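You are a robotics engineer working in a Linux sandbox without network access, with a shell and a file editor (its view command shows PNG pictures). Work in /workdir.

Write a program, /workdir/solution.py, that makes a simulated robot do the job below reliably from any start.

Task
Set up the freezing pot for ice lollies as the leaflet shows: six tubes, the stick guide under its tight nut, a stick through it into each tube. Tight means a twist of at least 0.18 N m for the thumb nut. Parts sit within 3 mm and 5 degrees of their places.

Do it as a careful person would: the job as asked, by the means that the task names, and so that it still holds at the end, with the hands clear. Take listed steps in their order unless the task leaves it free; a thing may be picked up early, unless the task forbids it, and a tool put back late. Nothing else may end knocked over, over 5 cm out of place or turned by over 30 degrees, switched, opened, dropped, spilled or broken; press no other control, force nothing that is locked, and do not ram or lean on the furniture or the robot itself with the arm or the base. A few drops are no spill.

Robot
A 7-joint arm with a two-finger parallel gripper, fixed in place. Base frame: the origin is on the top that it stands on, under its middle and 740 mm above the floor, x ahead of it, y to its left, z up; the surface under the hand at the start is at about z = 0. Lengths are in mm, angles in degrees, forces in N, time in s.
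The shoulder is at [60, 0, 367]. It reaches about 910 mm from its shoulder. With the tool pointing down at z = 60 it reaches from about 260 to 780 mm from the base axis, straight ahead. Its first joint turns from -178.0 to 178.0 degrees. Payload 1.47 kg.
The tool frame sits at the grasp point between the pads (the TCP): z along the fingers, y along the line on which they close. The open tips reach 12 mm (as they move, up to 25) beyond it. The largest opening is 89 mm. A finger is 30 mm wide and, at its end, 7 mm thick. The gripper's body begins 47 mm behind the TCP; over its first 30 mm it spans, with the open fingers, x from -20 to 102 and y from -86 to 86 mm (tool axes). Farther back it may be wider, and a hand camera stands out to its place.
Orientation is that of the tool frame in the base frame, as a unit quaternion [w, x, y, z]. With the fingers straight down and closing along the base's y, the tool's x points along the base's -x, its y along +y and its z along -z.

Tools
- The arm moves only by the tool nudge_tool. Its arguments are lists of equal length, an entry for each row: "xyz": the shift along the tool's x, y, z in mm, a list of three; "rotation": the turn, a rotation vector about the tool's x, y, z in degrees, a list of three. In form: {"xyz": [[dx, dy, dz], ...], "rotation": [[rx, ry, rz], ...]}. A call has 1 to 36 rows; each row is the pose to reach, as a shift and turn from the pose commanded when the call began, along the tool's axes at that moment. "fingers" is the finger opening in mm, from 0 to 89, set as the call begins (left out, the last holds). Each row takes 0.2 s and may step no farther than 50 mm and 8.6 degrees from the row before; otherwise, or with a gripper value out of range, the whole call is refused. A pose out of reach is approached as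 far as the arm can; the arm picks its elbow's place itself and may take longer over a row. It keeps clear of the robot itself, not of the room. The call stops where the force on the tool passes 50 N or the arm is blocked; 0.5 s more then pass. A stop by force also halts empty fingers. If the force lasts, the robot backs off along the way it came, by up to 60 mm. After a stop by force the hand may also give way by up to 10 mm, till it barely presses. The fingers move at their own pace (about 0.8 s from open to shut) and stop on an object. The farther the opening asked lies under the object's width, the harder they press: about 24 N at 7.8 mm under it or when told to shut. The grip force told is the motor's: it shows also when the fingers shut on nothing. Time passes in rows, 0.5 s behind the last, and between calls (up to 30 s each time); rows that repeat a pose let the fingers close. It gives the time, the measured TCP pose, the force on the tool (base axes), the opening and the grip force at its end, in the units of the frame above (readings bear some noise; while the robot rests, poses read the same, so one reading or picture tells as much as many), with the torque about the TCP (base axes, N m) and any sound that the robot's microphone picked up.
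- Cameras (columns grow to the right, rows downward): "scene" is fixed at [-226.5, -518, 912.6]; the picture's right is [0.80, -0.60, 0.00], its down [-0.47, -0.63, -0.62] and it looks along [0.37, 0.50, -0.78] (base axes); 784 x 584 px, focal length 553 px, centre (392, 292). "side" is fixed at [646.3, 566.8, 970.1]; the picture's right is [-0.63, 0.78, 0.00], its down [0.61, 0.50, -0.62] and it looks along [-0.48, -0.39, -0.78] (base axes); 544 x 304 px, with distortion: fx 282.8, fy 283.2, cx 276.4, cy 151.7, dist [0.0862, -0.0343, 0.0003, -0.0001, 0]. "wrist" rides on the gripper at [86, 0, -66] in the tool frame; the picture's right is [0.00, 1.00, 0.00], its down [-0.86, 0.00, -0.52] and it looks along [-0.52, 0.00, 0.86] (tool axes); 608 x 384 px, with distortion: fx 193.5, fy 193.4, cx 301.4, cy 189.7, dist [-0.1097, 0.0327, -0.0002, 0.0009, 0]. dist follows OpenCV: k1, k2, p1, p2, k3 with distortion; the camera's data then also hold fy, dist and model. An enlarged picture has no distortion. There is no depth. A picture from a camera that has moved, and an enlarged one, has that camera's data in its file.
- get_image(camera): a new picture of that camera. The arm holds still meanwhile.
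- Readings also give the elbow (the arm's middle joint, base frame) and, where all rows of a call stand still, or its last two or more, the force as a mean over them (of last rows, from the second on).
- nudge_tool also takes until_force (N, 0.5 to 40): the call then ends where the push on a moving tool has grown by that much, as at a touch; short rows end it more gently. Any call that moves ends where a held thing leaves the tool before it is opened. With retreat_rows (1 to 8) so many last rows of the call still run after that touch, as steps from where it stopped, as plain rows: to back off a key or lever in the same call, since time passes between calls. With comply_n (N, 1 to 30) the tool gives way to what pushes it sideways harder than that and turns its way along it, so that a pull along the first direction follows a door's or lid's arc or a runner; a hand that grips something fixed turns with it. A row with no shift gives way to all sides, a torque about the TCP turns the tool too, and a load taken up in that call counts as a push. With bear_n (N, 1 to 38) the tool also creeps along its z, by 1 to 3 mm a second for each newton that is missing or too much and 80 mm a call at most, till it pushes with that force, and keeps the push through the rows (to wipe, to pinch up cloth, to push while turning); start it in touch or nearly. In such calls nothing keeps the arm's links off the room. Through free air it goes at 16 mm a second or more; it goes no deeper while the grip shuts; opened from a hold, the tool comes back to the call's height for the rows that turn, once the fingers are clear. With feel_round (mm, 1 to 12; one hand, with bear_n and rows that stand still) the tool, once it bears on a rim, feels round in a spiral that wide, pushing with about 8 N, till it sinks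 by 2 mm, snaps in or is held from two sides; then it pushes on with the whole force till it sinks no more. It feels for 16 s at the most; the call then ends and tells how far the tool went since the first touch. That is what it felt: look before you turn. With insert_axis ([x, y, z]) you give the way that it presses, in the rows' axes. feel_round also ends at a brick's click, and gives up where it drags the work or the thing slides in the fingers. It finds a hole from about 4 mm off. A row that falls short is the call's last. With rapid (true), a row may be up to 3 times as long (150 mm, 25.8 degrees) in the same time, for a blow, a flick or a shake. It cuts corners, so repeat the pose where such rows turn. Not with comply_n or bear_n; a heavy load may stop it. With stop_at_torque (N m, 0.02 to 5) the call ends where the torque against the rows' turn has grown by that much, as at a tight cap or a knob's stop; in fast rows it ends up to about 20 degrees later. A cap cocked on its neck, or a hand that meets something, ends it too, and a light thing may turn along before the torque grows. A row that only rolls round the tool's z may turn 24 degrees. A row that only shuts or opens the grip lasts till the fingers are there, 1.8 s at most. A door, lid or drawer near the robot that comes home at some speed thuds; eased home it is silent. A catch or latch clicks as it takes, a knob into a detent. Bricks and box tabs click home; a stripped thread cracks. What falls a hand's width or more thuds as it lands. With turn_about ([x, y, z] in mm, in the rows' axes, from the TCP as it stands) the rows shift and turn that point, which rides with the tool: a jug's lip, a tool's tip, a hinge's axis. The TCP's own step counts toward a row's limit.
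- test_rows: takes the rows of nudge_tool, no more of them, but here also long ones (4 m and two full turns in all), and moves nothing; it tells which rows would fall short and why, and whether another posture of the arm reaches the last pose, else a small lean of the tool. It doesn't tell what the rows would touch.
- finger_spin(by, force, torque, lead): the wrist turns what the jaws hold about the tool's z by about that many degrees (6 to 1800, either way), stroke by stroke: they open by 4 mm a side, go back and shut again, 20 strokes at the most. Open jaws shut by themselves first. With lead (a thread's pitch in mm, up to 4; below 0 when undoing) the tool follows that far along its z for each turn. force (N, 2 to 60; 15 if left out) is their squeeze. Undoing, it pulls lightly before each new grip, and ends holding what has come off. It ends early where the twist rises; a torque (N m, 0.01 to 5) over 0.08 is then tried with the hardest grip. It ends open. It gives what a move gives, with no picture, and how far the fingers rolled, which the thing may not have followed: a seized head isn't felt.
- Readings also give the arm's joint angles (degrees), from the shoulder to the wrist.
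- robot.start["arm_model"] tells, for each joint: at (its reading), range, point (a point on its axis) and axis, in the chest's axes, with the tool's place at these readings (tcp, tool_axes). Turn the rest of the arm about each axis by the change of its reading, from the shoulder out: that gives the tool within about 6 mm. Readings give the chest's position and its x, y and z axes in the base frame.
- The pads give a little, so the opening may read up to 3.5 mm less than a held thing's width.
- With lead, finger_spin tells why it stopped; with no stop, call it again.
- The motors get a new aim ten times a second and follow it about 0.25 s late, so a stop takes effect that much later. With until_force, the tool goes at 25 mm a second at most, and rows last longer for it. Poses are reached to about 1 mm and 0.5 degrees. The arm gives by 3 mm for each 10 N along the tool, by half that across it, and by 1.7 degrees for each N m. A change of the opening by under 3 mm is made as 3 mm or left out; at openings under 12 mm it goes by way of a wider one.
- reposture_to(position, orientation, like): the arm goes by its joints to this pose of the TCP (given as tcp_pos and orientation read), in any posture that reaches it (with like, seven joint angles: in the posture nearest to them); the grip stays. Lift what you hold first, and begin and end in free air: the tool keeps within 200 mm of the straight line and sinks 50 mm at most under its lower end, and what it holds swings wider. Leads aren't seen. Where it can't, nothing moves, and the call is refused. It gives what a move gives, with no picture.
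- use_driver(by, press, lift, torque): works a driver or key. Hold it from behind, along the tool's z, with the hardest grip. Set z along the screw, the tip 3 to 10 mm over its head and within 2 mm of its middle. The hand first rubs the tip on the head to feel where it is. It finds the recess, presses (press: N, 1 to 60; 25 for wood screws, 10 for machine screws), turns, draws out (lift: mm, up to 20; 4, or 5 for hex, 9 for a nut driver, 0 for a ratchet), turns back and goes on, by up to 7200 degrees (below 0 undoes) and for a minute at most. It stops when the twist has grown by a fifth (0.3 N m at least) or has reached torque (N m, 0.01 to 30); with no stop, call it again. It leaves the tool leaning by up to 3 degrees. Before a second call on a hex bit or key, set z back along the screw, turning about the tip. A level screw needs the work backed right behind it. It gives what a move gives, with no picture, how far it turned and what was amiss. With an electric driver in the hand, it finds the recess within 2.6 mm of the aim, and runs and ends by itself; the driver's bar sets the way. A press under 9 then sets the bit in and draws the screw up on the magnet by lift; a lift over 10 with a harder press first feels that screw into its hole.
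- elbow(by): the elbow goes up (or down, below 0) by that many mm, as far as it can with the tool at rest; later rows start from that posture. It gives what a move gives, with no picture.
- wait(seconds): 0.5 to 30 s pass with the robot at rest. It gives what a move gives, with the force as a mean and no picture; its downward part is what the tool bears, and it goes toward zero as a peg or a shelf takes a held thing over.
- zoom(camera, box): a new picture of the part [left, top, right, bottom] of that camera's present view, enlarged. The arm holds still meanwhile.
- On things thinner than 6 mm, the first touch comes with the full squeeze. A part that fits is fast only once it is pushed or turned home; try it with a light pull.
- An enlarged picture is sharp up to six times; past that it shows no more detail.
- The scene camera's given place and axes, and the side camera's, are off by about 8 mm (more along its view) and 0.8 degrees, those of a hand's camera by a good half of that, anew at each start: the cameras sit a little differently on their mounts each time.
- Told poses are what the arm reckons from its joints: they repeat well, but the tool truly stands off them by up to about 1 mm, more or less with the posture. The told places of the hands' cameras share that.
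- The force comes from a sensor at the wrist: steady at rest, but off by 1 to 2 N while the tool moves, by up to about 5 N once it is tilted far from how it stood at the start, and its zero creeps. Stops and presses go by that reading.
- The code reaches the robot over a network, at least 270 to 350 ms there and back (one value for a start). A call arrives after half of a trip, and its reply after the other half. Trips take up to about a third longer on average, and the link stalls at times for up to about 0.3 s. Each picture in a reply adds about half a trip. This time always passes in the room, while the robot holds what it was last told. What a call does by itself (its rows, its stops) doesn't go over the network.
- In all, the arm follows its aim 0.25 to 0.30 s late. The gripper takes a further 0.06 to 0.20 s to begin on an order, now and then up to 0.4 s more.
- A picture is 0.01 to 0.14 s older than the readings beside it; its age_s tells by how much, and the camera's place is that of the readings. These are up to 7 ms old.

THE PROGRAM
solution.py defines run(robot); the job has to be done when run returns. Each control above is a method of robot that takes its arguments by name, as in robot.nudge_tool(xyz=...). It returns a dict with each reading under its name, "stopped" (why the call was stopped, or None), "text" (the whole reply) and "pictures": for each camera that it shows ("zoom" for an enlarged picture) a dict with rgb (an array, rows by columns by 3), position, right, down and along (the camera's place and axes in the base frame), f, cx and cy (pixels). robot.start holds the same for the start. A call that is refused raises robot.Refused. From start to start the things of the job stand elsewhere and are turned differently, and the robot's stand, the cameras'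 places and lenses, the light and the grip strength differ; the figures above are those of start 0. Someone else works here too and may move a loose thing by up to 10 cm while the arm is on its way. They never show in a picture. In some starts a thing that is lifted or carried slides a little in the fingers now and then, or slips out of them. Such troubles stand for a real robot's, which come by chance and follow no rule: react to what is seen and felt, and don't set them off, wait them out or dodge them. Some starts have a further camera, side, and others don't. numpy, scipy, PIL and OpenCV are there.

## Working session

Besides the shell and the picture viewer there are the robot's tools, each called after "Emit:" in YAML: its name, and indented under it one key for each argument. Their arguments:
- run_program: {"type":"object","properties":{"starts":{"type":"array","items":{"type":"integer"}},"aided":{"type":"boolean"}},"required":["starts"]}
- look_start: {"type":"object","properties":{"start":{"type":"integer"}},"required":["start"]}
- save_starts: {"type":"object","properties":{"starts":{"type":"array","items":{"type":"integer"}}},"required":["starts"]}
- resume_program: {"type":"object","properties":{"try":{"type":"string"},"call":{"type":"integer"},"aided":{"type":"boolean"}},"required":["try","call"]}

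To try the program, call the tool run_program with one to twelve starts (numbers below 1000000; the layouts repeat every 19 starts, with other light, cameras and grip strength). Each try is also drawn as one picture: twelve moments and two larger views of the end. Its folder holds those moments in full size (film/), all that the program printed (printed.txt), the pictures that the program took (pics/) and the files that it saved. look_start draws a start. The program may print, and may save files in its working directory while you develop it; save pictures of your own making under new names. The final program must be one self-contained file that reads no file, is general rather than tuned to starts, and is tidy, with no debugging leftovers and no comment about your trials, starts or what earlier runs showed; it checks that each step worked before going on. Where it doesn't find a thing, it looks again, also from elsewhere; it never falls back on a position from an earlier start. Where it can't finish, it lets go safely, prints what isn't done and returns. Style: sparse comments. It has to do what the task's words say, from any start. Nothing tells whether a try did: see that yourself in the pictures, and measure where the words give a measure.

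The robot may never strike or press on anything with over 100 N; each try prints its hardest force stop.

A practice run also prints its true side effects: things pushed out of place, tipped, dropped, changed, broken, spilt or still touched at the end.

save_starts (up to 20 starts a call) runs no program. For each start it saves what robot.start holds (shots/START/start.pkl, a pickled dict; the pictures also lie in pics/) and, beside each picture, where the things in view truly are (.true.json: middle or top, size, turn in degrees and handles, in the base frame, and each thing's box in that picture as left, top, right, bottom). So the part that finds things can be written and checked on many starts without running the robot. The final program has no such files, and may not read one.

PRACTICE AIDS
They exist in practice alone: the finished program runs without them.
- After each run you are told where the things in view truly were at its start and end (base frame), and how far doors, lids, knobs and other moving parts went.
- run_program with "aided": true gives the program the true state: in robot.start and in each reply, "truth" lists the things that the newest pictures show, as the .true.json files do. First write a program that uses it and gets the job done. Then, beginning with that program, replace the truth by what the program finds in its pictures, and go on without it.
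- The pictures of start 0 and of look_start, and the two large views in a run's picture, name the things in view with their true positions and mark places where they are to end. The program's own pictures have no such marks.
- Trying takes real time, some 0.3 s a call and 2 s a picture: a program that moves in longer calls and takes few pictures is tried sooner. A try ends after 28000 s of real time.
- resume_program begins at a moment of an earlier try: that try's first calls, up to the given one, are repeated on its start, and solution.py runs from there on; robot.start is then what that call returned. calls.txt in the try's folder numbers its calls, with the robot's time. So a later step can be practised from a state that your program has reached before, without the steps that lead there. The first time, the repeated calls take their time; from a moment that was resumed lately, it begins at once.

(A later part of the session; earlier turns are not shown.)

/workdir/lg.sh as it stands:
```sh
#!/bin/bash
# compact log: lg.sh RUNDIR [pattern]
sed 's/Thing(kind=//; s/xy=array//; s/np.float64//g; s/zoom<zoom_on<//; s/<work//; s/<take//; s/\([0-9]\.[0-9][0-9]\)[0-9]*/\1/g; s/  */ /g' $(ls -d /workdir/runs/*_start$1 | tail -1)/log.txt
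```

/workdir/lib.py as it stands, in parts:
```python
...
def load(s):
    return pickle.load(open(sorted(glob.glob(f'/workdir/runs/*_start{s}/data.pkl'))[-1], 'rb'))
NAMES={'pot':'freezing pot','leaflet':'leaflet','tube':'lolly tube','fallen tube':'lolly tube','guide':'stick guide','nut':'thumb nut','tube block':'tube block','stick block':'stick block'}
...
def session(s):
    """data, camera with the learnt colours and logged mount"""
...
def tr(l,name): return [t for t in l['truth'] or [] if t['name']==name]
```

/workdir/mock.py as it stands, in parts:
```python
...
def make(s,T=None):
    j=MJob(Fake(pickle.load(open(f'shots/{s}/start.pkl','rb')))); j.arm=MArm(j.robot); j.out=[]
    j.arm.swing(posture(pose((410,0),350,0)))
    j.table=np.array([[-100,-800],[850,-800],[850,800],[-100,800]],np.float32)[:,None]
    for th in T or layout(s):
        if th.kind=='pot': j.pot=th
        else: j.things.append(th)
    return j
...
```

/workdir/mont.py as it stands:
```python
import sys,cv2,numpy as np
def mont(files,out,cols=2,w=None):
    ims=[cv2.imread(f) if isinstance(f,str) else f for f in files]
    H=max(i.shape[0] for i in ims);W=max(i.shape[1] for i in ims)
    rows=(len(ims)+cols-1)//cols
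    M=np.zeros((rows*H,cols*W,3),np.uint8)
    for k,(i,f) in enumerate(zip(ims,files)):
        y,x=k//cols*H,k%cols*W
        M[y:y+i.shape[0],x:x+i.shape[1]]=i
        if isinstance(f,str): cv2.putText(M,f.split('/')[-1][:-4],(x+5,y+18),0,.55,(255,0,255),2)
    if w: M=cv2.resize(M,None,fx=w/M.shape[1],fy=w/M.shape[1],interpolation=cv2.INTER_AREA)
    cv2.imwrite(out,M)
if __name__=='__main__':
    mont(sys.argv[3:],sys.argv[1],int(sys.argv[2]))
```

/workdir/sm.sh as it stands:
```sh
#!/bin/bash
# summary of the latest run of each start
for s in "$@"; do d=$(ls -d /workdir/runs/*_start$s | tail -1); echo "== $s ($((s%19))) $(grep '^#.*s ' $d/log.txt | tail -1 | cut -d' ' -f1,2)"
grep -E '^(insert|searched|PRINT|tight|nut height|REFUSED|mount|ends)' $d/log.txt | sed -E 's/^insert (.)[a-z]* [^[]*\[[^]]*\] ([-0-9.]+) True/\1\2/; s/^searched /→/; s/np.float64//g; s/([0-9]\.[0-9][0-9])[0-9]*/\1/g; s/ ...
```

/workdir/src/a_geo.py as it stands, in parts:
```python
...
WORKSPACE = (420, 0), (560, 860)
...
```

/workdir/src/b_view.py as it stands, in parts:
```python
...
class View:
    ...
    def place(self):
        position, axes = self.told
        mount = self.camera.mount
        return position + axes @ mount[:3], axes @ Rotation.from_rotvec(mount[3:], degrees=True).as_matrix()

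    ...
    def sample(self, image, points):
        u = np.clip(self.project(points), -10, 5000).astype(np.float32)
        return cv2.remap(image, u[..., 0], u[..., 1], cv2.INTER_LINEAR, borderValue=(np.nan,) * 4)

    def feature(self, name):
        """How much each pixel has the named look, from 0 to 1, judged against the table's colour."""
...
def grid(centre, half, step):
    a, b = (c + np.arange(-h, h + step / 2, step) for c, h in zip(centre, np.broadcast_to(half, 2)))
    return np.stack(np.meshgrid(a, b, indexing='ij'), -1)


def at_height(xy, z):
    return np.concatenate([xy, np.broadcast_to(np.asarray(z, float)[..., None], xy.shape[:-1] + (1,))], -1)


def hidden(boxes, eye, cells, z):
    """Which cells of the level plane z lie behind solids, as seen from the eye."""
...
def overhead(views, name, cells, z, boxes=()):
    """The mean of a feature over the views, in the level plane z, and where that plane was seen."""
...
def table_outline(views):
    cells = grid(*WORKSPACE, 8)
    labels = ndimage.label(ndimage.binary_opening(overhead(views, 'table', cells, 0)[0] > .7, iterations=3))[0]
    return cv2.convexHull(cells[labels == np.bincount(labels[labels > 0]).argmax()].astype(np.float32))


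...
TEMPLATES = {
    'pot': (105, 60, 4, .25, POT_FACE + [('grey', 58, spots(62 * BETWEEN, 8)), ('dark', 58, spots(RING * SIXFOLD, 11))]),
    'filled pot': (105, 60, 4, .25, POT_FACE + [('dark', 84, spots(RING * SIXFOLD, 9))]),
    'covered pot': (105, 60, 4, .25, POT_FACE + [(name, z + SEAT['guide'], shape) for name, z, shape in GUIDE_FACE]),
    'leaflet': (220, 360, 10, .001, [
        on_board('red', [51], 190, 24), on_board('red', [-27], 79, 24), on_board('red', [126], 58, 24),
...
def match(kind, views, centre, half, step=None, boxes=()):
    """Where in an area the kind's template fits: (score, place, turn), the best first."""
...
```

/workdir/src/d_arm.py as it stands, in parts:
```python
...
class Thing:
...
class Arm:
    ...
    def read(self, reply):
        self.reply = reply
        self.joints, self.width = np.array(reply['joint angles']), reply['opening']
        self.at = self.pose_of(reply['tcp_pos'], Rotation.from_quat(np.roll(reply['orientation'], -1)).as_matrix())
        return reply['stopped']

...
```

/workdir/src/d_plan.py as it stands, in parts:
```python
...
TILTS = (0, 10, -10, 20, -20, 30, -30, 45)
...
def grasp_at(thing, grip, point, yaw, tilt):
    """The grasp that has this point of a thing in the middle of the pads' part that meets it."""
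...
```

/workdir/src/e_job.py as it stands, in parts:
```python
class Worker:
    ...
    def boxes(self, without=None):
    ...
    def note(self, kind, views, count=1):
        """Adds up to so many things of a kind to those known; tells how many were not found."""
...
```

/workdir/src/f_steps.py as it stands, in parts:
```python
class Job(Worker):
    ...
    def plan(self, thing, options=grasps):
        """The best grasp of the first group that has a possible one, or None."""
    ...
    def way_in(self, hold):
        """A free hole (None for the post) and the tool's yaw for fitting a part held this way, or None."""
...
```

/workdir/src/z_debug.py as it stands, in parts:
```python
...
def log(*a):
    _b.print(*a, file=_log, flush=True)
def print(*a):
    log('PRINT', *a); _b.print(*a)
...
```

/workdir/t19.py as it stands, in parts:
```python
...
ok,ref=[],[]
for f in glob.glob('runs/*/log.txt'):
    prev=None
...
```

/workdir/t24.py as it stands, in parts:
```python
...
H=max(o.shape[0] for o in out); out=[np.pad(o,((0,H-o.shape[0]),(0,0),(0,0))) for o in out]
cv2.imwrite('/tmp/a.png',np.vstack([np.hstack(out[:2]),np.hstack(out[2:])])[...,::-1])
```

Emit:
run_program:
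  starts: [109,119]
  aided: true

```text
start 109: the program ran to its end; ended at 527 s after 291 calls; force stops 0; side effects: none; picture: runs/022_start109/film.png
truly, at the start (base frame, mm): freezing pot middle [260.0, 80.0, 56.0], turned 142.0 degrees; lolly tube middle [372.0, 355.0, 38.0], turned 8.0 degrees; lolly tube middle [710.0, 330.0, 38.0], turned 157.0 degrees; lolly tube middle [525.0, 95.0, 38.0], turned 168.0 degrees; lolly tube middle [470.0, 115.0, 38.0], turned -153.0 degrees; lolly tube middle [427.0, 21.0, 38.0], turned -180.0 degrees; lolly tube middle [290.0, -101.0, 38.0], turned 83.0 degrees; stick guide middle [210.0, -208.0, 6.0], turned -123.0 degrees; bamboo stick middle [47.0, -328.0, 68.0], turned -121.0 degrees; bamboo stick middle [24.0, -366.0, 68.0], turned -121.0 degrees; bamboo stick middle [85.0, -352.0, 68.0], turned -121.0 degrees; bamboo stick middle [62.0, -389.0, 68.0], turned -121.0 degrees; bamboo stick middle [124.0, -375.0, 68.0], turned -121.0 degrees; bamboo stick middle [101.0, -413.0, 68.0], turned -121.0 degrees; thumb nut middle [394.0, -85.0, 7.0], turned 157.0 degrees; leaflet middle [484.0, -291.0, 133.0], turned -129.0 degrees
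truly, at the end (base frame, mm): freezing pot middle [260.0, 80.0, 56.0], turned 142.0 degrees; lolly tube middle [217.0, 114.0, 46.0], turned -141.0 degrees; lolly tube middle [252.0, 24.0, 46.0], turned -83.0 degrees; lolly tube middle [312.0, 101.0, 46.0], turned -178.0 degrees; lolly tube middle [305.0, 45.0, 46.0], turned -165.0 degrees; lolly tube middle [267.0, 135.0, 46.0], turned -151.0 degrees; lolly tube middle [290.0, -101.0, 38.0], turned 83.0 degrees; stick guide middle [210.0, -208.0, 6.0], turned -123.0 degrees; bamboo stick middle [47.0, -328.0, 68.0], turned -121.0 degrees; bamboo stick middle [24.0, -366.0, 68.0], turned -121.0 degrees; bamboo stick middle [85.0, -352.0, 68.0], turned -121.0 degrees; bamboo stick middle [62.0, -389.0, 68.0], turned -121.0 degrees; bamboo stick middle [124.0, -375.0, 68.0], turned -121.0 degrees; bamboo stick middle [101.0, -413.0, 68.0], turned -121.0 degrees; thumb nut middle [394.0, -85.0, 7.0], turned 157.0 degrees; leaflet middle [484.0, -291.0, 133.0], turned -129.0 degrees
Trouble: no tube was found that the hand can get at
Trouble: no tube was found that the hand can get at
Trouble: no tube was found that the hand can get at
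Trouble: no tube was found that the hand can get at
Trouble: no tube was found that the hand can get at
Trouble: no tube was found that the hand can get at
Not done: put a tube into the pot (1x), put the stick guide on (1x), put the nut on (1x), tighten the nut (1x), put a stick in (6x)

start 119: the program ran to its end; ended at 1535 s after 845 calls; force stops 0; side effects: none; picture: runs/022_start119/film.png
truly, at the start (base frame, mm): freezing pot middle [312.0, -62.0, 56.0], turned -136.0 degrees; lolly tube middle [369.0, 147.0, 38.0], turned -94.0 degrees; lolly tube middle [451.0, -1.0, 38.0], turned 83.0 degrees; lolly tube middle [394.0, 209.0, 38.0], turned -111.0 degrees; lolly tube middle [514.0, 275.0, 38.0], turned -124.0 degrees; lolly tube middle [359.0, 84.0, 38.0], turned -120.0 degrees; lolly tube middle [748.0, 88.0, 38.0], turned -129.0 degrees; stick guide middle [144.0, -166.0, 6.0], turned -130.0 degrees; bamboo stick middle [67.0, -289.0, 68.0], turned -116.0 degrees; bamboo stick middle [48.0, -328.0, 68.0], turned -116.0 degrees; bamboo stick middle [107.0, -308.0, 68.0], turned -116.0 degrees; bamboo stick middle [88.0, -348.0, 68.0], turned -116.0 degrees; bamboo stick middle [148.0, -328.0, 68.0], turned -116.0 degrees; bamboo stick middle [129.0, -368.0, 68.0], turned -116.0 degrees; thumb nut middle [520.0, 94.0, 7.0], turned -158.0 degrees; tube block middle [594.0, 198.0, 16.0], turned -135.0 degrees
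truly, at the end (base frame, mm): freezing pot middle [311.0, -62.0, 56.0], turned -136.0 degrees; lolly tube middle [298.0, -7.0, 46.0], turned -142.0 degrees; lolly tube middle [352.0, -23.0, 46.0], turned -39.0 degrees; lolly tube middle [365.0, -77.0, 46.0], turned -177.0 degrees; lolly tube middle [533.0, 249.0, 31.0], turned -130.0 degrees; lolly tube middle [270.0, -100.0, 46.0], turned -126.0 degrees; lolly tube middle [325.0, -116.0, 46.0], turned -166.0 degrees; stick guide middle [144.0, -166.0, 6.0], turned -130.0 degrees; bamboo stick middle [67.0, -289.0, 68.0], turned -116.0 degrees; bamboo stick middle [48.0, -328.0, 68.0], turned -116.0 degrees; bamboo stick middle [107.0, -308.0, 68.0], turned -116.0 degrees; bamboo stick middle [88.0, -348.0, 68.0], turned -116.0 degrees; bamboo stick middle [148.0, -328.0, 68.0], turned -116.0 degrees; bamboo stick middle [129.0, -368.0, 68.0], turned -116.0 degrees; thumb nut middle [520.0, 94.0, 7.0], turned -158.0 degrees; stick block middle [98.0, -328.0, 19.0], turned -116.0 degrees
Trouble: a move did not arrive (stopped in row 7: the held thing left the tool; the commanded pose is now the measured one)
Trouble: the held thing left the tool; the commanded pose is now the measured one
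Trouble: a move did not arrive (stopped in row 7: the held thing left the tool; the commanded pose is now the measured one)
Trouble: the hand cannot get at the fallen tube
Trouble: the hand cannot get at the fallen tube
Trouble: the hand cannot get at the fallen tube
Trouble: no tube was found that the hand can get at
Trouble: no tube was found that the hand can get at
Trouble: no tube was found that the hand can get at
Trouble: no tube was found that the hand can get at
Trouble: no tube was found that the hand can get at
Trouble: no tube was found that the hand can get at
Not done: put a tube into the pot (1x), put the stick guide on (1x), put the nut on (1x), tighten the nut (1x), put a stick in (6x)
```

```bash
cd /workdir && ./sm.sh 109 119; ./lg.sh 109 | grep -E "^pot|^close|PRINT" | cut -c1-120 | tail -14; ./lg.sh 119 | grep -B3 -A1 -E "left the tool" | cut -c1-190 | head -40
```

```text
== 109 (14) #291 527s
cal [1. 1. 1. 1. 1.] [0.1 0.15];t-0.4;t-0.5;t-0.1;t-0.5;t2.1;!! no tube was found that the hand can get at;!! no tube was found that the hand can get at;!! no tube was found that the hand can get at;!! no tube was found that the hand can get at;!! no tube was found that the hand can get at;!! no tube was found that the hand can get at;PRINT Not done: put a tube into the pot (1x), put the stick guide on (1x), put the nut on (1x), tighten the nu;
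== 119 (5) #845 1535s
cal [1. 1. 1. 1. 1.] [0.06 0.08];t-0.1;!! a move did not arrive (stopped in row 7: the held thing left the tool; the commanded pose is now the measur;t-0.4;!! the held thing left the tool; the commanded pose is now the measured one;!! a move did not arrive (stopped in row 7: the held thing left the tool; the commanded pose is now the measur;t-0.4;!! the hand cannot get at the fallen tube;!! the hand cannot get at the fallen tube;!! the hand cannot get at the fallen tube;ends {(-241.17): np.float32(4.84), (-61.17): np.float32(2.53)};t-0.1;ends {(43.61): np.float32(2.74), (223.61): np.float32(4.71)};t0.2;!! no tube was found that the hand can get at;!! no tube was found that the hand can get at;!! no tube was found that the hand can get at;!! no tube was found that the hand can get at;!! no tube was found that the hand can get at;!! no tube was found that the hand can get at;PRINT Not done: put a tube into the pot (1x), put the stick guide on (1x), put the nut on (1x), tighten the nu;
pot 'pot', ([260.63, 79.8 ]), yaw=(22.44)) 0.89 {0, 1, 2} {3, 4}
pot 'pot', ([260.69, 79.82]), yaw=(22.16)) 0.9 {0, 1, 2, 4, 5} {3}
PRINT Trouble: no tube was found that the hand can get at
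pot 'pot', ([260.48, 80.26]), yaw=(22.21)) 0.87 {0, 1, 2, 4, 5} {3}
PRINT Trouble: no tube was found that the hand can get at
pot 'pot', ([260.54, 80.14]), yaw=(22.19)) 0.85 {0, 1, 2, 4, 5} {3}
PRINT Trouble: no tube was found that the hand can get at
pot 'pot', ([260.63, 80.06]), yaw=(22.18)) 0.87 {0, 1, 2, 4, 5} {3}
PRINT Trouble: no tube was found that the hand can get at
pot 'pot', ([260.47, 80.07]), yaw=(22.17)) 0.88 {0, 1, 2, 4, 5} {3}
PRINT Trouble: no tube was found that the hand can get at
pot 'pot', ([260.6, 80.1]), yaw=(22.16)) 0.88 {0, 1, 2, 4, 5} {3}
PRINT Trouble: no tube was found that the hand can get at
PRINT Not done: put a tube into the pot (1x), put the stick guide on (1x), put the nut on (1x), tighten the nut (1x), pu
#64 110s move<pick<insert [451.0,-0.9,124.2,0.0,-0.1,0.1] F[0.3,0.1,0.2] T0.02 w44.4 [3,9,-3,145,1,25,-1] 
#65 112s feel<pick<insert [450.8,-1.6,81.5,0.0,-0.0,0.0] F[-0.1,-0.4,0.2] T0.01 w44.4 [0,17,0,145,0,18,0] 
#66 114s grip<pick<insert [450.9,-1.5,81.6,0.0,-0.0,0.1] F[-0.3,-0.1,-0.1] T0.02 w25.6 [0,17,0,145,0,18,0] 
#67 116s move<pick<insert [451.6,-1.8,181.5,-0.0,0.2,0.1] F[0.0,-0.4,0.5] T0.02 w0.0 [0,0,0,144,0,36,0] stopped in row 7: the held thing left the tool; the commande 
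PRINT Trouble: a move did not arrive (stopped in row 7: the held thing left the tool; the commanded pose is now the measured one)
#68 117s grip<back_off [451.8,-1.4,181.6,-0.1,-0.0,0.1] F[-0.1,-0.2,-0.2] T0.02 w12.8 [0,0,0,144,0,36,0] 
--
#124 219s grip<pick<insert [394.5,209.1,81.5,30.0,-0.1,0.1] F[-0.2,-0.1,0.1] T0.01 w25.6 [24,18,7,144,-6,18,7] 
#125 221s move<pick<insert [394.0,208.9,181.7,30.0,-0.1,0.0] F[-0.3,-0.2,0.2] T0.02 w25.6 [22,0,10,144,0,36,2] 
#126 222s swing<travel<look_at_pot<insert<fit_tube [393.3,208.8,232.4,30.0,-0.1,0.1] F[-0.3,0.1,-0.1] T0.0 w25.6 [31,-6,1,141,0,46,2] 
#127 224s swing<travel<look_at_pot<insert<fit_tube [380.0,126.3,248.5,13.6,0.0,0.2] F[-0.6,1.6,-0.1] T0.02 w0.0 [23,-18,-2,149,0,49,8] the held thing left the tool; the commanded pose is now
PRINT Trouble: the held thing left the tool; the commanded pose is now the measured one
#128 225s grip<back_off [380.7,127.9,248.5,13.7,0.1,0.2] F[-0.2,-0.2,0.0] T0.01 w12.8 [23,-18,-1,149,0,49,8] 
--
#163 287s move<pick<insert [513.2,274.9,124.0,29.9,-0.1,0.1] F[-0.4,-0.1,0.1] T0.0 w44.4 [30,29,1,114,-1,37,2] 
#164 290s feel<pick<insert [513.4,275.2,81.4,29.9,-0.1,0.1] F[-0.4,-0.1,-0.2] T0.01 w44.4 [30,34,1,114,-1,32,2] 
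#165 292s grip<pick<insert [513.2,275.1,81.6,29.9,0.0,0.1] F[-0.4,-0.3,-0.2] T0.0 w26.0 [30,34,1,114,-1,32,2] 
#166 294s move<pick<insert [513.8,275.3,170.0,29.9,0.0,0.1] F[-0.4,-0.3,0.6] T0.0 w0.0 [30,23,2,114,-1,43,2] stopped in row 7: the held thing left the tool; the commande 
PRINT Trouble: a move did not arrive (stopped in row 7: the held thing left the tool; the commanded pose is now the measured one)
#167 295s grip<back_off [513.5,275.3,169.6,29.9,0.0,0.1] F[-0.2,-0.4,-0.1] T0.0 w12.8 [30,24,2,114,-1,43,2] 
--
#446 807s move<pick<raise_up [432.3,-47.4,131.2,-145.0,10.0,0.1] F[-0.7,-0.1,-0.3] T0.01 w48.4 [-1,9,-4,142,-10,37,148] 
#447 809s move<pick<raise_up [432.7,-47.5,63.1,-145.0,10.1,0.1] F[-0.5,0.0,0.0] T0.01 w48.4 [-2,22,-3,141,-12,26,152] 
#448 811s feel<pick<raise_up [433.5,-46.3,30.6,-145.0,10.0,0.1] F[-0.4,-0.2,-0.1] T0.0 w48.4 [-1,28,-4,139,-13,21,152] 
#449 812s grip<pick<raise_up [433.3,-46.5,30.7,-144.6,9.8,0.0] F[-0.1,-0.1,-0.3] T0.0 w25.2 [-2,28,-4,139,-13,21,152] stopped in row 1: the held thing left the tool; the commande 
#450 815s move<pick<raise_up [432.9,-46.0,130.5,-144.6,9.9,-0.2] F[-0.7,0.0,-0.6] T0.0 w25.2 [-2,10,-3,142,-10,37,148] 
```

View /workdir/runs/022_start119/film.png

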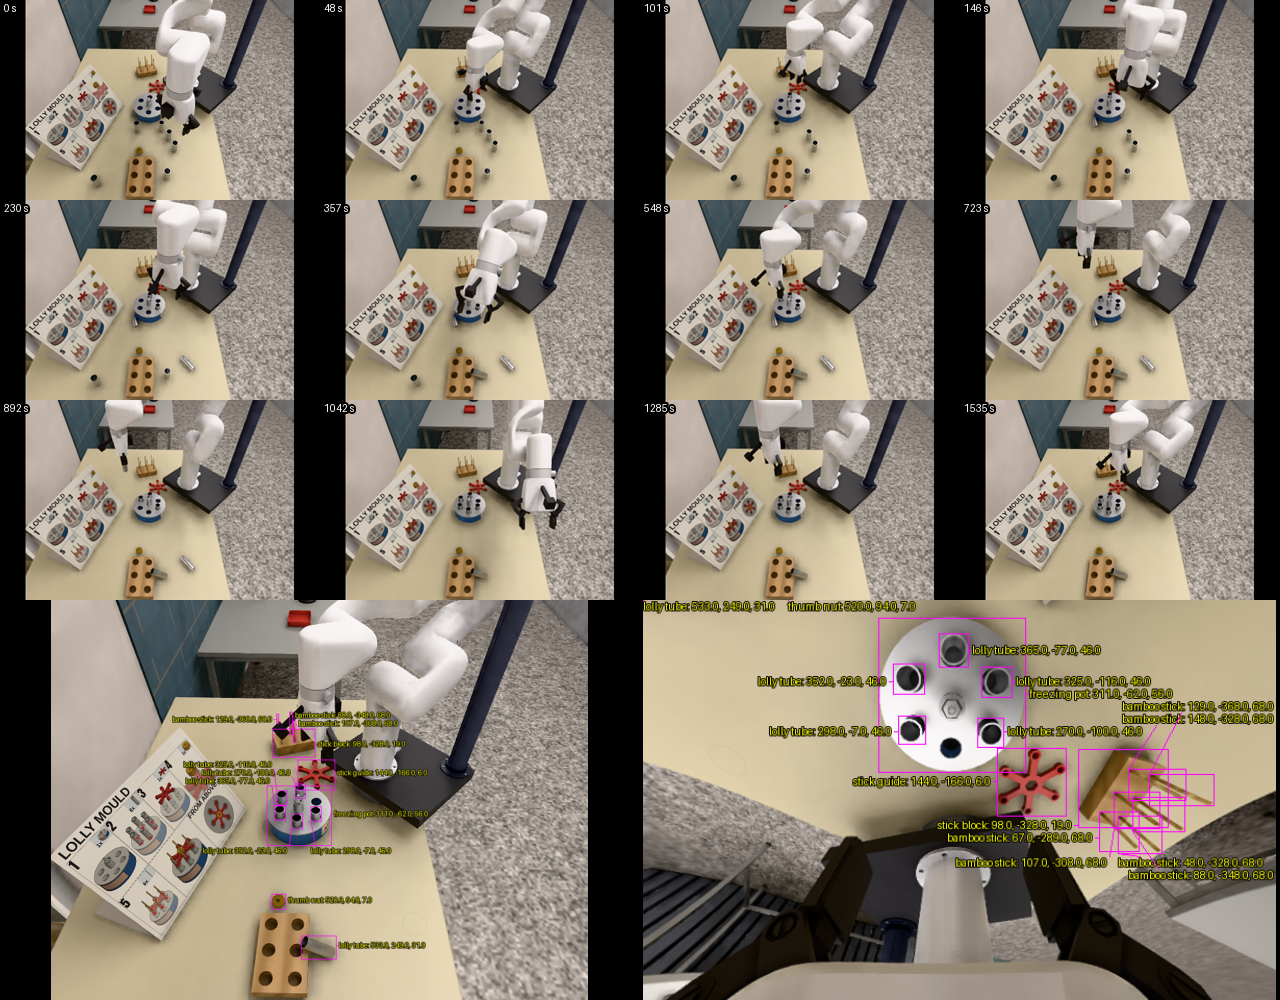

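```bash
cd /workdir && cat > t26.py <<'E'
from lib import *
import re
n=0
for f in sorted(glob.glob('runs/*/log.txt')):
    if f<'runs/014': continue
    L=open(f).read().split('\n'); n+=1; out=[]; kind=None
    for i,l in enumerate(L):
        if l.startswith('close'): kind=l.split("'")[1]
        if l.startswith('#') and 'left the tool' in l and ' w0.0' in l:
            m=re.match(r'#\d+ (\d+)s (\S+) \[([^]]*)\]',l); out.append(f"{m[1]}s {kind} {m[2].split('<')[0]} z{float(m[3].split(',')[2]):.0f}")
    picks=sum(bool(re.match(r'#\d+ \d+s grip<pick',l)) for l in L)
    D=pickle.load(open(f.replace('log.txt','data.pkl'),'rb'))
    odd={(t['name'][-5:],*[int(c) for c in t['centre']],int(t['tilt'])) for t in D['truth'] if (8<t['tilt']<82 or 98<t['tilt']) and t['name']!='leaflet' and t['centre'][2]<100}
    if out: print(f[5:-8],picks,out,odd)
print(n)
E
python t26.py
```

```text
016_start51 13 ['85s tube move z156'] set()Traceback (most recent call last):
  File "/workdir/t26.py", line 12, in <module>
    D=pickle.load(open(f.replace('log.txt','data.pkl'),'rb'))
                  ~~~~^^^^^^^^^^^^^^^^^^^^^^^^^^^^^^^^^^^^^^
FileNotFoundError: [Errno 2] No such file or directory: 'runs/018_start77/data.pkl'
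```

```bash
cd /workdir && cat > t27.py <<'E'
from mock import *
D,cam=session(109); L=D['log']
idx=[i for i,l in enumerate(L) if l['tag'].startswith('picture<overview')][-8:]
views=[View(L[i]['pic'],cam,True) for i in idx]
j=make(14); j.camera=cam; j.things=[]; j.pot=Thing('pot',np.array([260.5,80.1]),22.2); j.tubes={0,1,2,4,5}; j.table=table_outline(views)
for k in 'leaflet','tube block','stick block','guide','nut','tube': print(k,j.note(k,views),j.things[-1])
print(j.things[-1].kind, j.plan(j.things[-1]), j.plan(j.things[-1],j.fitting_grasps))
for tilt in TILTS:
    h=grasp_at(j.things[-1],'tube',np.r_[j.things[-1].xy,76],0,tilt).hold; print(tilt,j.way_in(h))
E
python t27.py | cut -c1-250
```

```text
leaflet 0 Thing(kind='leaflet', xy=array([ 490., -290.]), yaw=np.float64(229.0909090909091))
tube block 0 Thing(kind='tube block', xy=array([562., 232.]), yaw=np.float64(43.2))
stick block 0 Thing(kind='stick block', xy=array([  76., -374.]), yaw=np.float64(56.8421052631579))
guide 0 Thing(kind='guide', xy=array([ 212., -208.]), yaw=np.float64(0.0))
nut 0 Thing(kind='nut', xy=array([394., -83.]), yaw=np.float64(0.0))
tube 1 Thing(kind='nut', xy=array([394., -83.]), yaw=np.float64(0.0))
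nut Grasp(pose=array([394.  , -83.  ,  27.43, 350.  ,   0.  ,   0.  ]), hold=Hold(kind='nut', foot=array([ 0.  ,  0.  , 27.43]), tilt=0, turn=np.float64(-350.0), width=32.3), grip='nut') Grasp(pose=array([394.  , -83.  ,  27.43, 350.  ,   0.  ,   0. 
0 (None, np.float64(21.776770380829664))
10 (None, np.float64(21.776770380829664))
-10 (None, np.float64(21.776770380829664))
20 (None, np.float64(-38.22322961917034))
-20 (None, np.float64(21.776770380829664))
30 (None, np.float64(-38.22322961917034))
-30 (None, np.float64(21.776770380829664))
45 (None, np.float64(-58.22322961917034))
```

```bash
cd /workdir && sed -i "s#    D=pickle.load(open(f.replace('log.txt','data.pkl'),'rb'))#    try: D=pickle.load(open(f.replace('log.txt','data.pkl'),'rb'))\n    except OSError: D=dict(truth=[])#" t26.py && python t26.py; cat > t27.py <<'E'
from mock import *
D,cam=session(109); L=D['log']
idx=[i for i,l in enumerate(L) if l['tag'].startswith('picture<overview')]
TEMPLATES['tube']=TEMPLATES['tube'][:3]+(.2,)+TEMPLATES['tube'][4:]
j=make(14); bx=j.boxes(without=None)
j.things=[t for t in j.things if t.kind in('leaflet','tube block','stick block','guide','nut')]
rows=[]
for k in 0,8,16:
    views=[View(L[i]['pic'],cam,True) for i in idx[k:k+8]]
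    j.tubes={0,1,2,4,5} if k else set()
    print([(round(float(a),2),b.tolist()) for a,b,c in match('tube',views,*WORKSPACE,boxes=j.boxes())[:9]])
    cells=grid((290,-101),40,.5); row=[]
    for v in views:
        im=np.nan_to_num(v.sample(v.rgb,at_height(cells,76))); h=hidden(j.boxes(),v.place()[0],cells,76); im[h]*=[1,.5,.5]; row.append(im)
    row.append(np.repeat(overhead(views,'dark',cells,76,j.boxes())[0][...,None]*255,3,-1)); rows.append(np.hstack(row))
cv2.imwrite('/tmp/a.png',np.vstack(rows)[...,::-1].astype(np.uint8))
E
python t27.py
```

```text
016_start51 13 ['85s tube move z156'] set()
021_start100 25 ['115s tube move z182', '449s guide swing z187'] set()
021_start79 24 ['117s tube move z141', '262s tube swing z273', '463s fallen tube move z131', '537s fallen tube move z105'] set()
022_start119 12 ['116s tube move z182', '224s tube swing z248', '294s tube move z170'] {(' tube', 533, 249, 31, 54)}
24
[(0.99, [373.0, 355.0]), (0.95, [427.0, 22.0]), (0.93, [712.0, 331.0]), (0.91, [526.0, 94.0]), (0.88, [472.0, 115.0]), (0.64, [274.0, 142.0]), (0.62, [319.0, 106.0]), (0.62, [289.0, -101.0]), (0.56, [313.0, 40.0])]
[(0.71, [301.0, 46.0]), (0.62, [289.0, -101.0]), (0.49, [175.0, -677.0]), (0.43, [235.0, 193.0]), (0.42, [232.0, -734.0]), (0.41, [127.0, -629.0]), (0.41, [295.0, -830.0]), (0.41, [145.0, -647.0]), (0.4, [355.0, 22.0])]
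[(0.72, [301.0, 46.0]), (0.62, [289.0, -101.0]), (0.47, [175.0, -677.0]), (0.44, [265.0, 13.0]), (0.43, [235.0, -734.0]), (0.43, [235.0, 196.0]), (0.4, [286.0, -782.0]), (0.39, [214.0, 187.0]), (0.39, [355.0, 19.0])]
```

View /tmp/a.png

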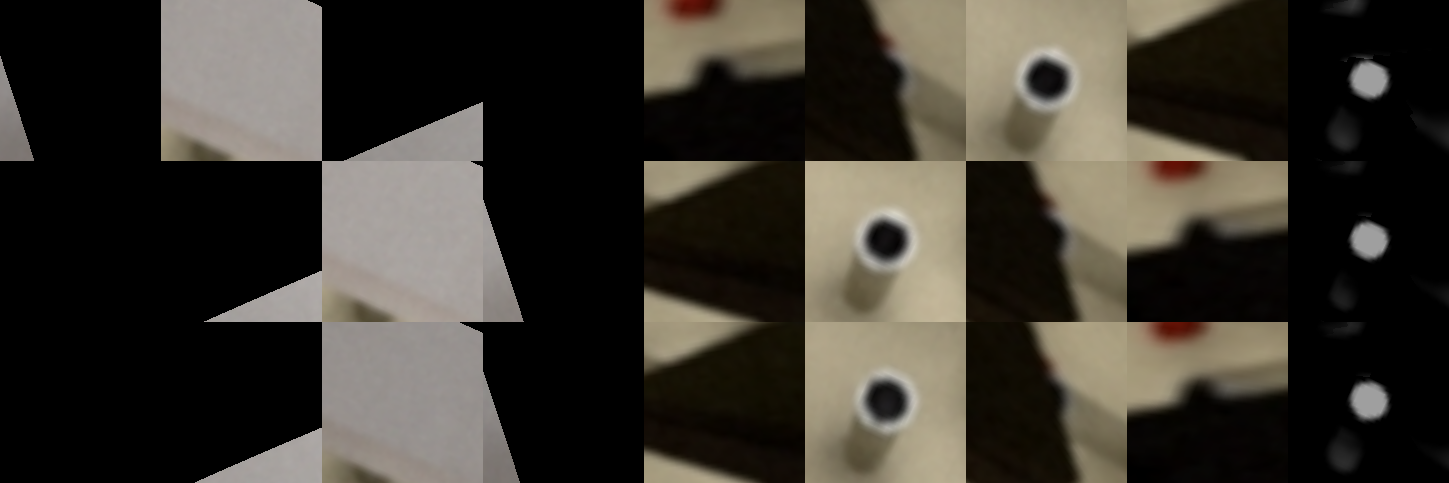

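```bash
cd /workdir && ./lg.sh 119 | grep -E "close 'fallen|PRINT|look_at<hover.*tube'" | cut -c1-170 | sed -n '6,30p'; cat > t27.py <<'E'
from mock import *
D,cam=session(119); L=D['log']
idx=[i for i,l in enumerate(L) if l['tag'].startswith('picture<overview')]
j=make(5); j.things=[t for t in j.things if t.kind in('leaflet','tube block','stick block','guide','nut')]; j.tubes={0,1,2,4,5}
TEMPLATES['fallen tube']=TEMPLATES['fallen tube'][:3]+(.15,)+TEMPLATES['fallen tube'][4:]
rows=[]
for k in len(idx)-8,:
    views=[View(L[i]['pic'],cam,True) for i in idx[k:k+8]]
    print([(round(float(a),2),b.tolist(),round(c)) for a,b,c in match('fallen tube',views,*WORKSPACE,boxes=j.boxes())[:9]])
    cells=grid((533,249),80,1); row=[];r2=[]
    for v in views:
        im=np.nan_to_num(v.sample(v.rgb,at_height(cells,38))); row.append(im); r2.append(np.repeat(np.nan_to_num(v.sample(v.feature('grey'),at_height(cells,38)))[...,None]*255,3,-1))
    for r,n in (row,'table'),(r2,'grey'):
        r.append(np.repeat(overhead(views,n,cells,38)[0][...,None]*255,3,-1)); rows.append(np.hstack(r))
cv2.imwrite('/tmp/a.png',np.vstack(rows)[...,::-1].astype(np.uint8))
E
python t27.py
```

```text
PRINT Trouble: the held thing left the tool; the commanded pose is now the measured one
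#161 pic42 look_at<hover<pick [(' tube',[514,275,38],-124,0)]
PRINT Trouble: a move did not arrive (stopped in row 7: the held thing left the tool; the commanded pose is now the measured one)
#227 pic61 look_at<hover<pick [(' tube',[748,88,38],-129,0)]
#248 pic65 look_at<hover<pick [(' tube',[425,-55,13],153,90)]
close 'fallen tube', ([424., -56.]), yaw=(60.0)) -> [425.85 -56.97] 64.5 0.73 0.94
#250 pic66 look_at<hover<pick [(' tube',[425,-55,13],153,90)]
close 'fallen tube', ([425.85, -56.97]), yaw=(64.48)) -> [419.64 -63.45] 55.0 0.69 0.72
PRINT Trouble: the hand cannot get at the fallen tube
#313 pic85 look_at<hover<pick [(' tube',[425,-55,13],153,90)]
close 'fallen tube', ([424., -56.]), yaw=(60.0)) -> [426.36 -56.91] 64.6 0.73 0.94
#315 pic86 look_at<hover<pick [(' tube',[425,-55,13],153,90)]
close 'fallen tube', ([426.36, -56.91]), yaw=(64.64)) -> [419.62 -63.59] 55.0 0.69 0.71
PRINT Trouble: the hand cannot get at the fallen tube
#378 pic105 look_at<hover<pick [(' tube',[425,-55,13],153,90)]
close 'fallen tube', ([424., -56.]), yaw=(60.0)) -> [426.29 -56.82] 64.5 0.73 0.94
#380 pic106 look_at<hover<pick [(' tube',[425,-55,13],153,90)]
close 'fallen tube', ([426.29, -56.82]), yaw=(64.46)) -> [419.52 -63.6 ] 54.8 0.67 0.72
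PRINT Trouble: the hand cannot get at the fallen tube
#443 pic125 look_at<hover<pick [(' tube',[425,-55,13],153,90)]
close 'fallen tube', ([424., -56.]), yaw=(60.0)) -> [426.19 -56.6 ] 64.5 0.72 0.94
#445 pic126 look_at<hover<pick [(' tube',[425,-55,13],153,90)]
close 'fallen tube', ([426.19, -56.6 ]), yaw=(64.50)) -> [420.05 -63.31] 55.1 0.66 0.72
close 'fallen tube', ([ 315. , -441.67]), yaw=(-240.0)) -> [ 303.6 -419.3] 118.8 0.93 0.98
#467 pic130 look_at<hover<pick [(' tube',[303,-419,13],-150,90)]
[(0.54, [876.0, 328.0], 130), (0.54, [924.0, 276.0], 130), (0.52, [812.0, 396.0], 140), (0.51, [976.0, 224.0], 140), (0.5, [720.0, 488.0], 130), (0.49, [648.0, 556.0], 130), (0.49, [764.0, 444.0], 130), (0.49, [584.0, 620.0], 140), (0.45, [-128.0, -536.0], 20)]
```

View /tmp/a.png

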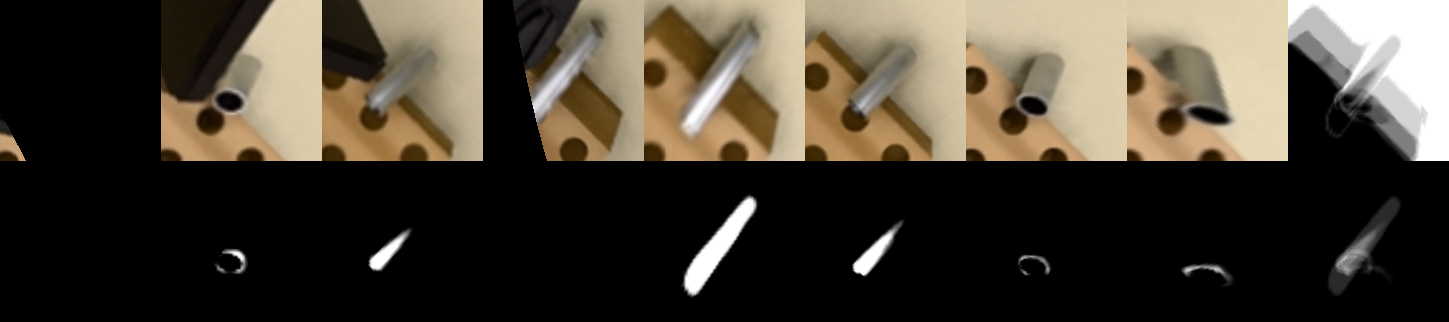

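```bash
cd /workdir && cat > t28.py <<'E'
from mock import *
rows=[]
for s,xy,z in (119,(533,249),30),(119,(425,-55),20),(79,None,20),(100,None,20),(57,None,20):
    D,cam=session(s); L=D['log']
    idx=[i for i,l in enumerate(L) if l['tag'].startswith('picture<overview')]
    for k in range(0,len(idx)-7,8):
        T=[t for i in idx[k:k+8] for t in tr(L[i],'lolly tube') if t['tilt']>45 and (xy is None or np.hypot(*(np.array(t['centre'][:2])-xy))<5)]
        if T: break
    if not T: continue
    views=[View(L[i]['pic'],cam,True) for i in idx[k:k+8]]
    cells=grid(T[0]['centre'][:2],60,.75); row=[];r2=[]
    for v in views:
        c=v.sample(v.colour,at_height(cells,z))-cam.table; f=v.sample(v.feature('grey'),at_height(cells,z))
        if np.isfinite(f[80,80]):
            row.append(np.nan_to_num(v.sample(v.rgb,at_height(cells,z)))); r2.append(np.repeat(np.nan_to_num(128-800*c[...,1:2]).clip(0,255),3,-1))
    row,r2=row[:4],r2[:4]; pad=[np.zeros((161,161,3))]*(4-len(row)); rows.append(np.hstack(row+pad+r2+pad))
cv2.imwrite('/tmp/a.png',np.vstack(rows)[...,::-1].astype(np.uint8))
E
python t28.py
```

```text
(no output)
```

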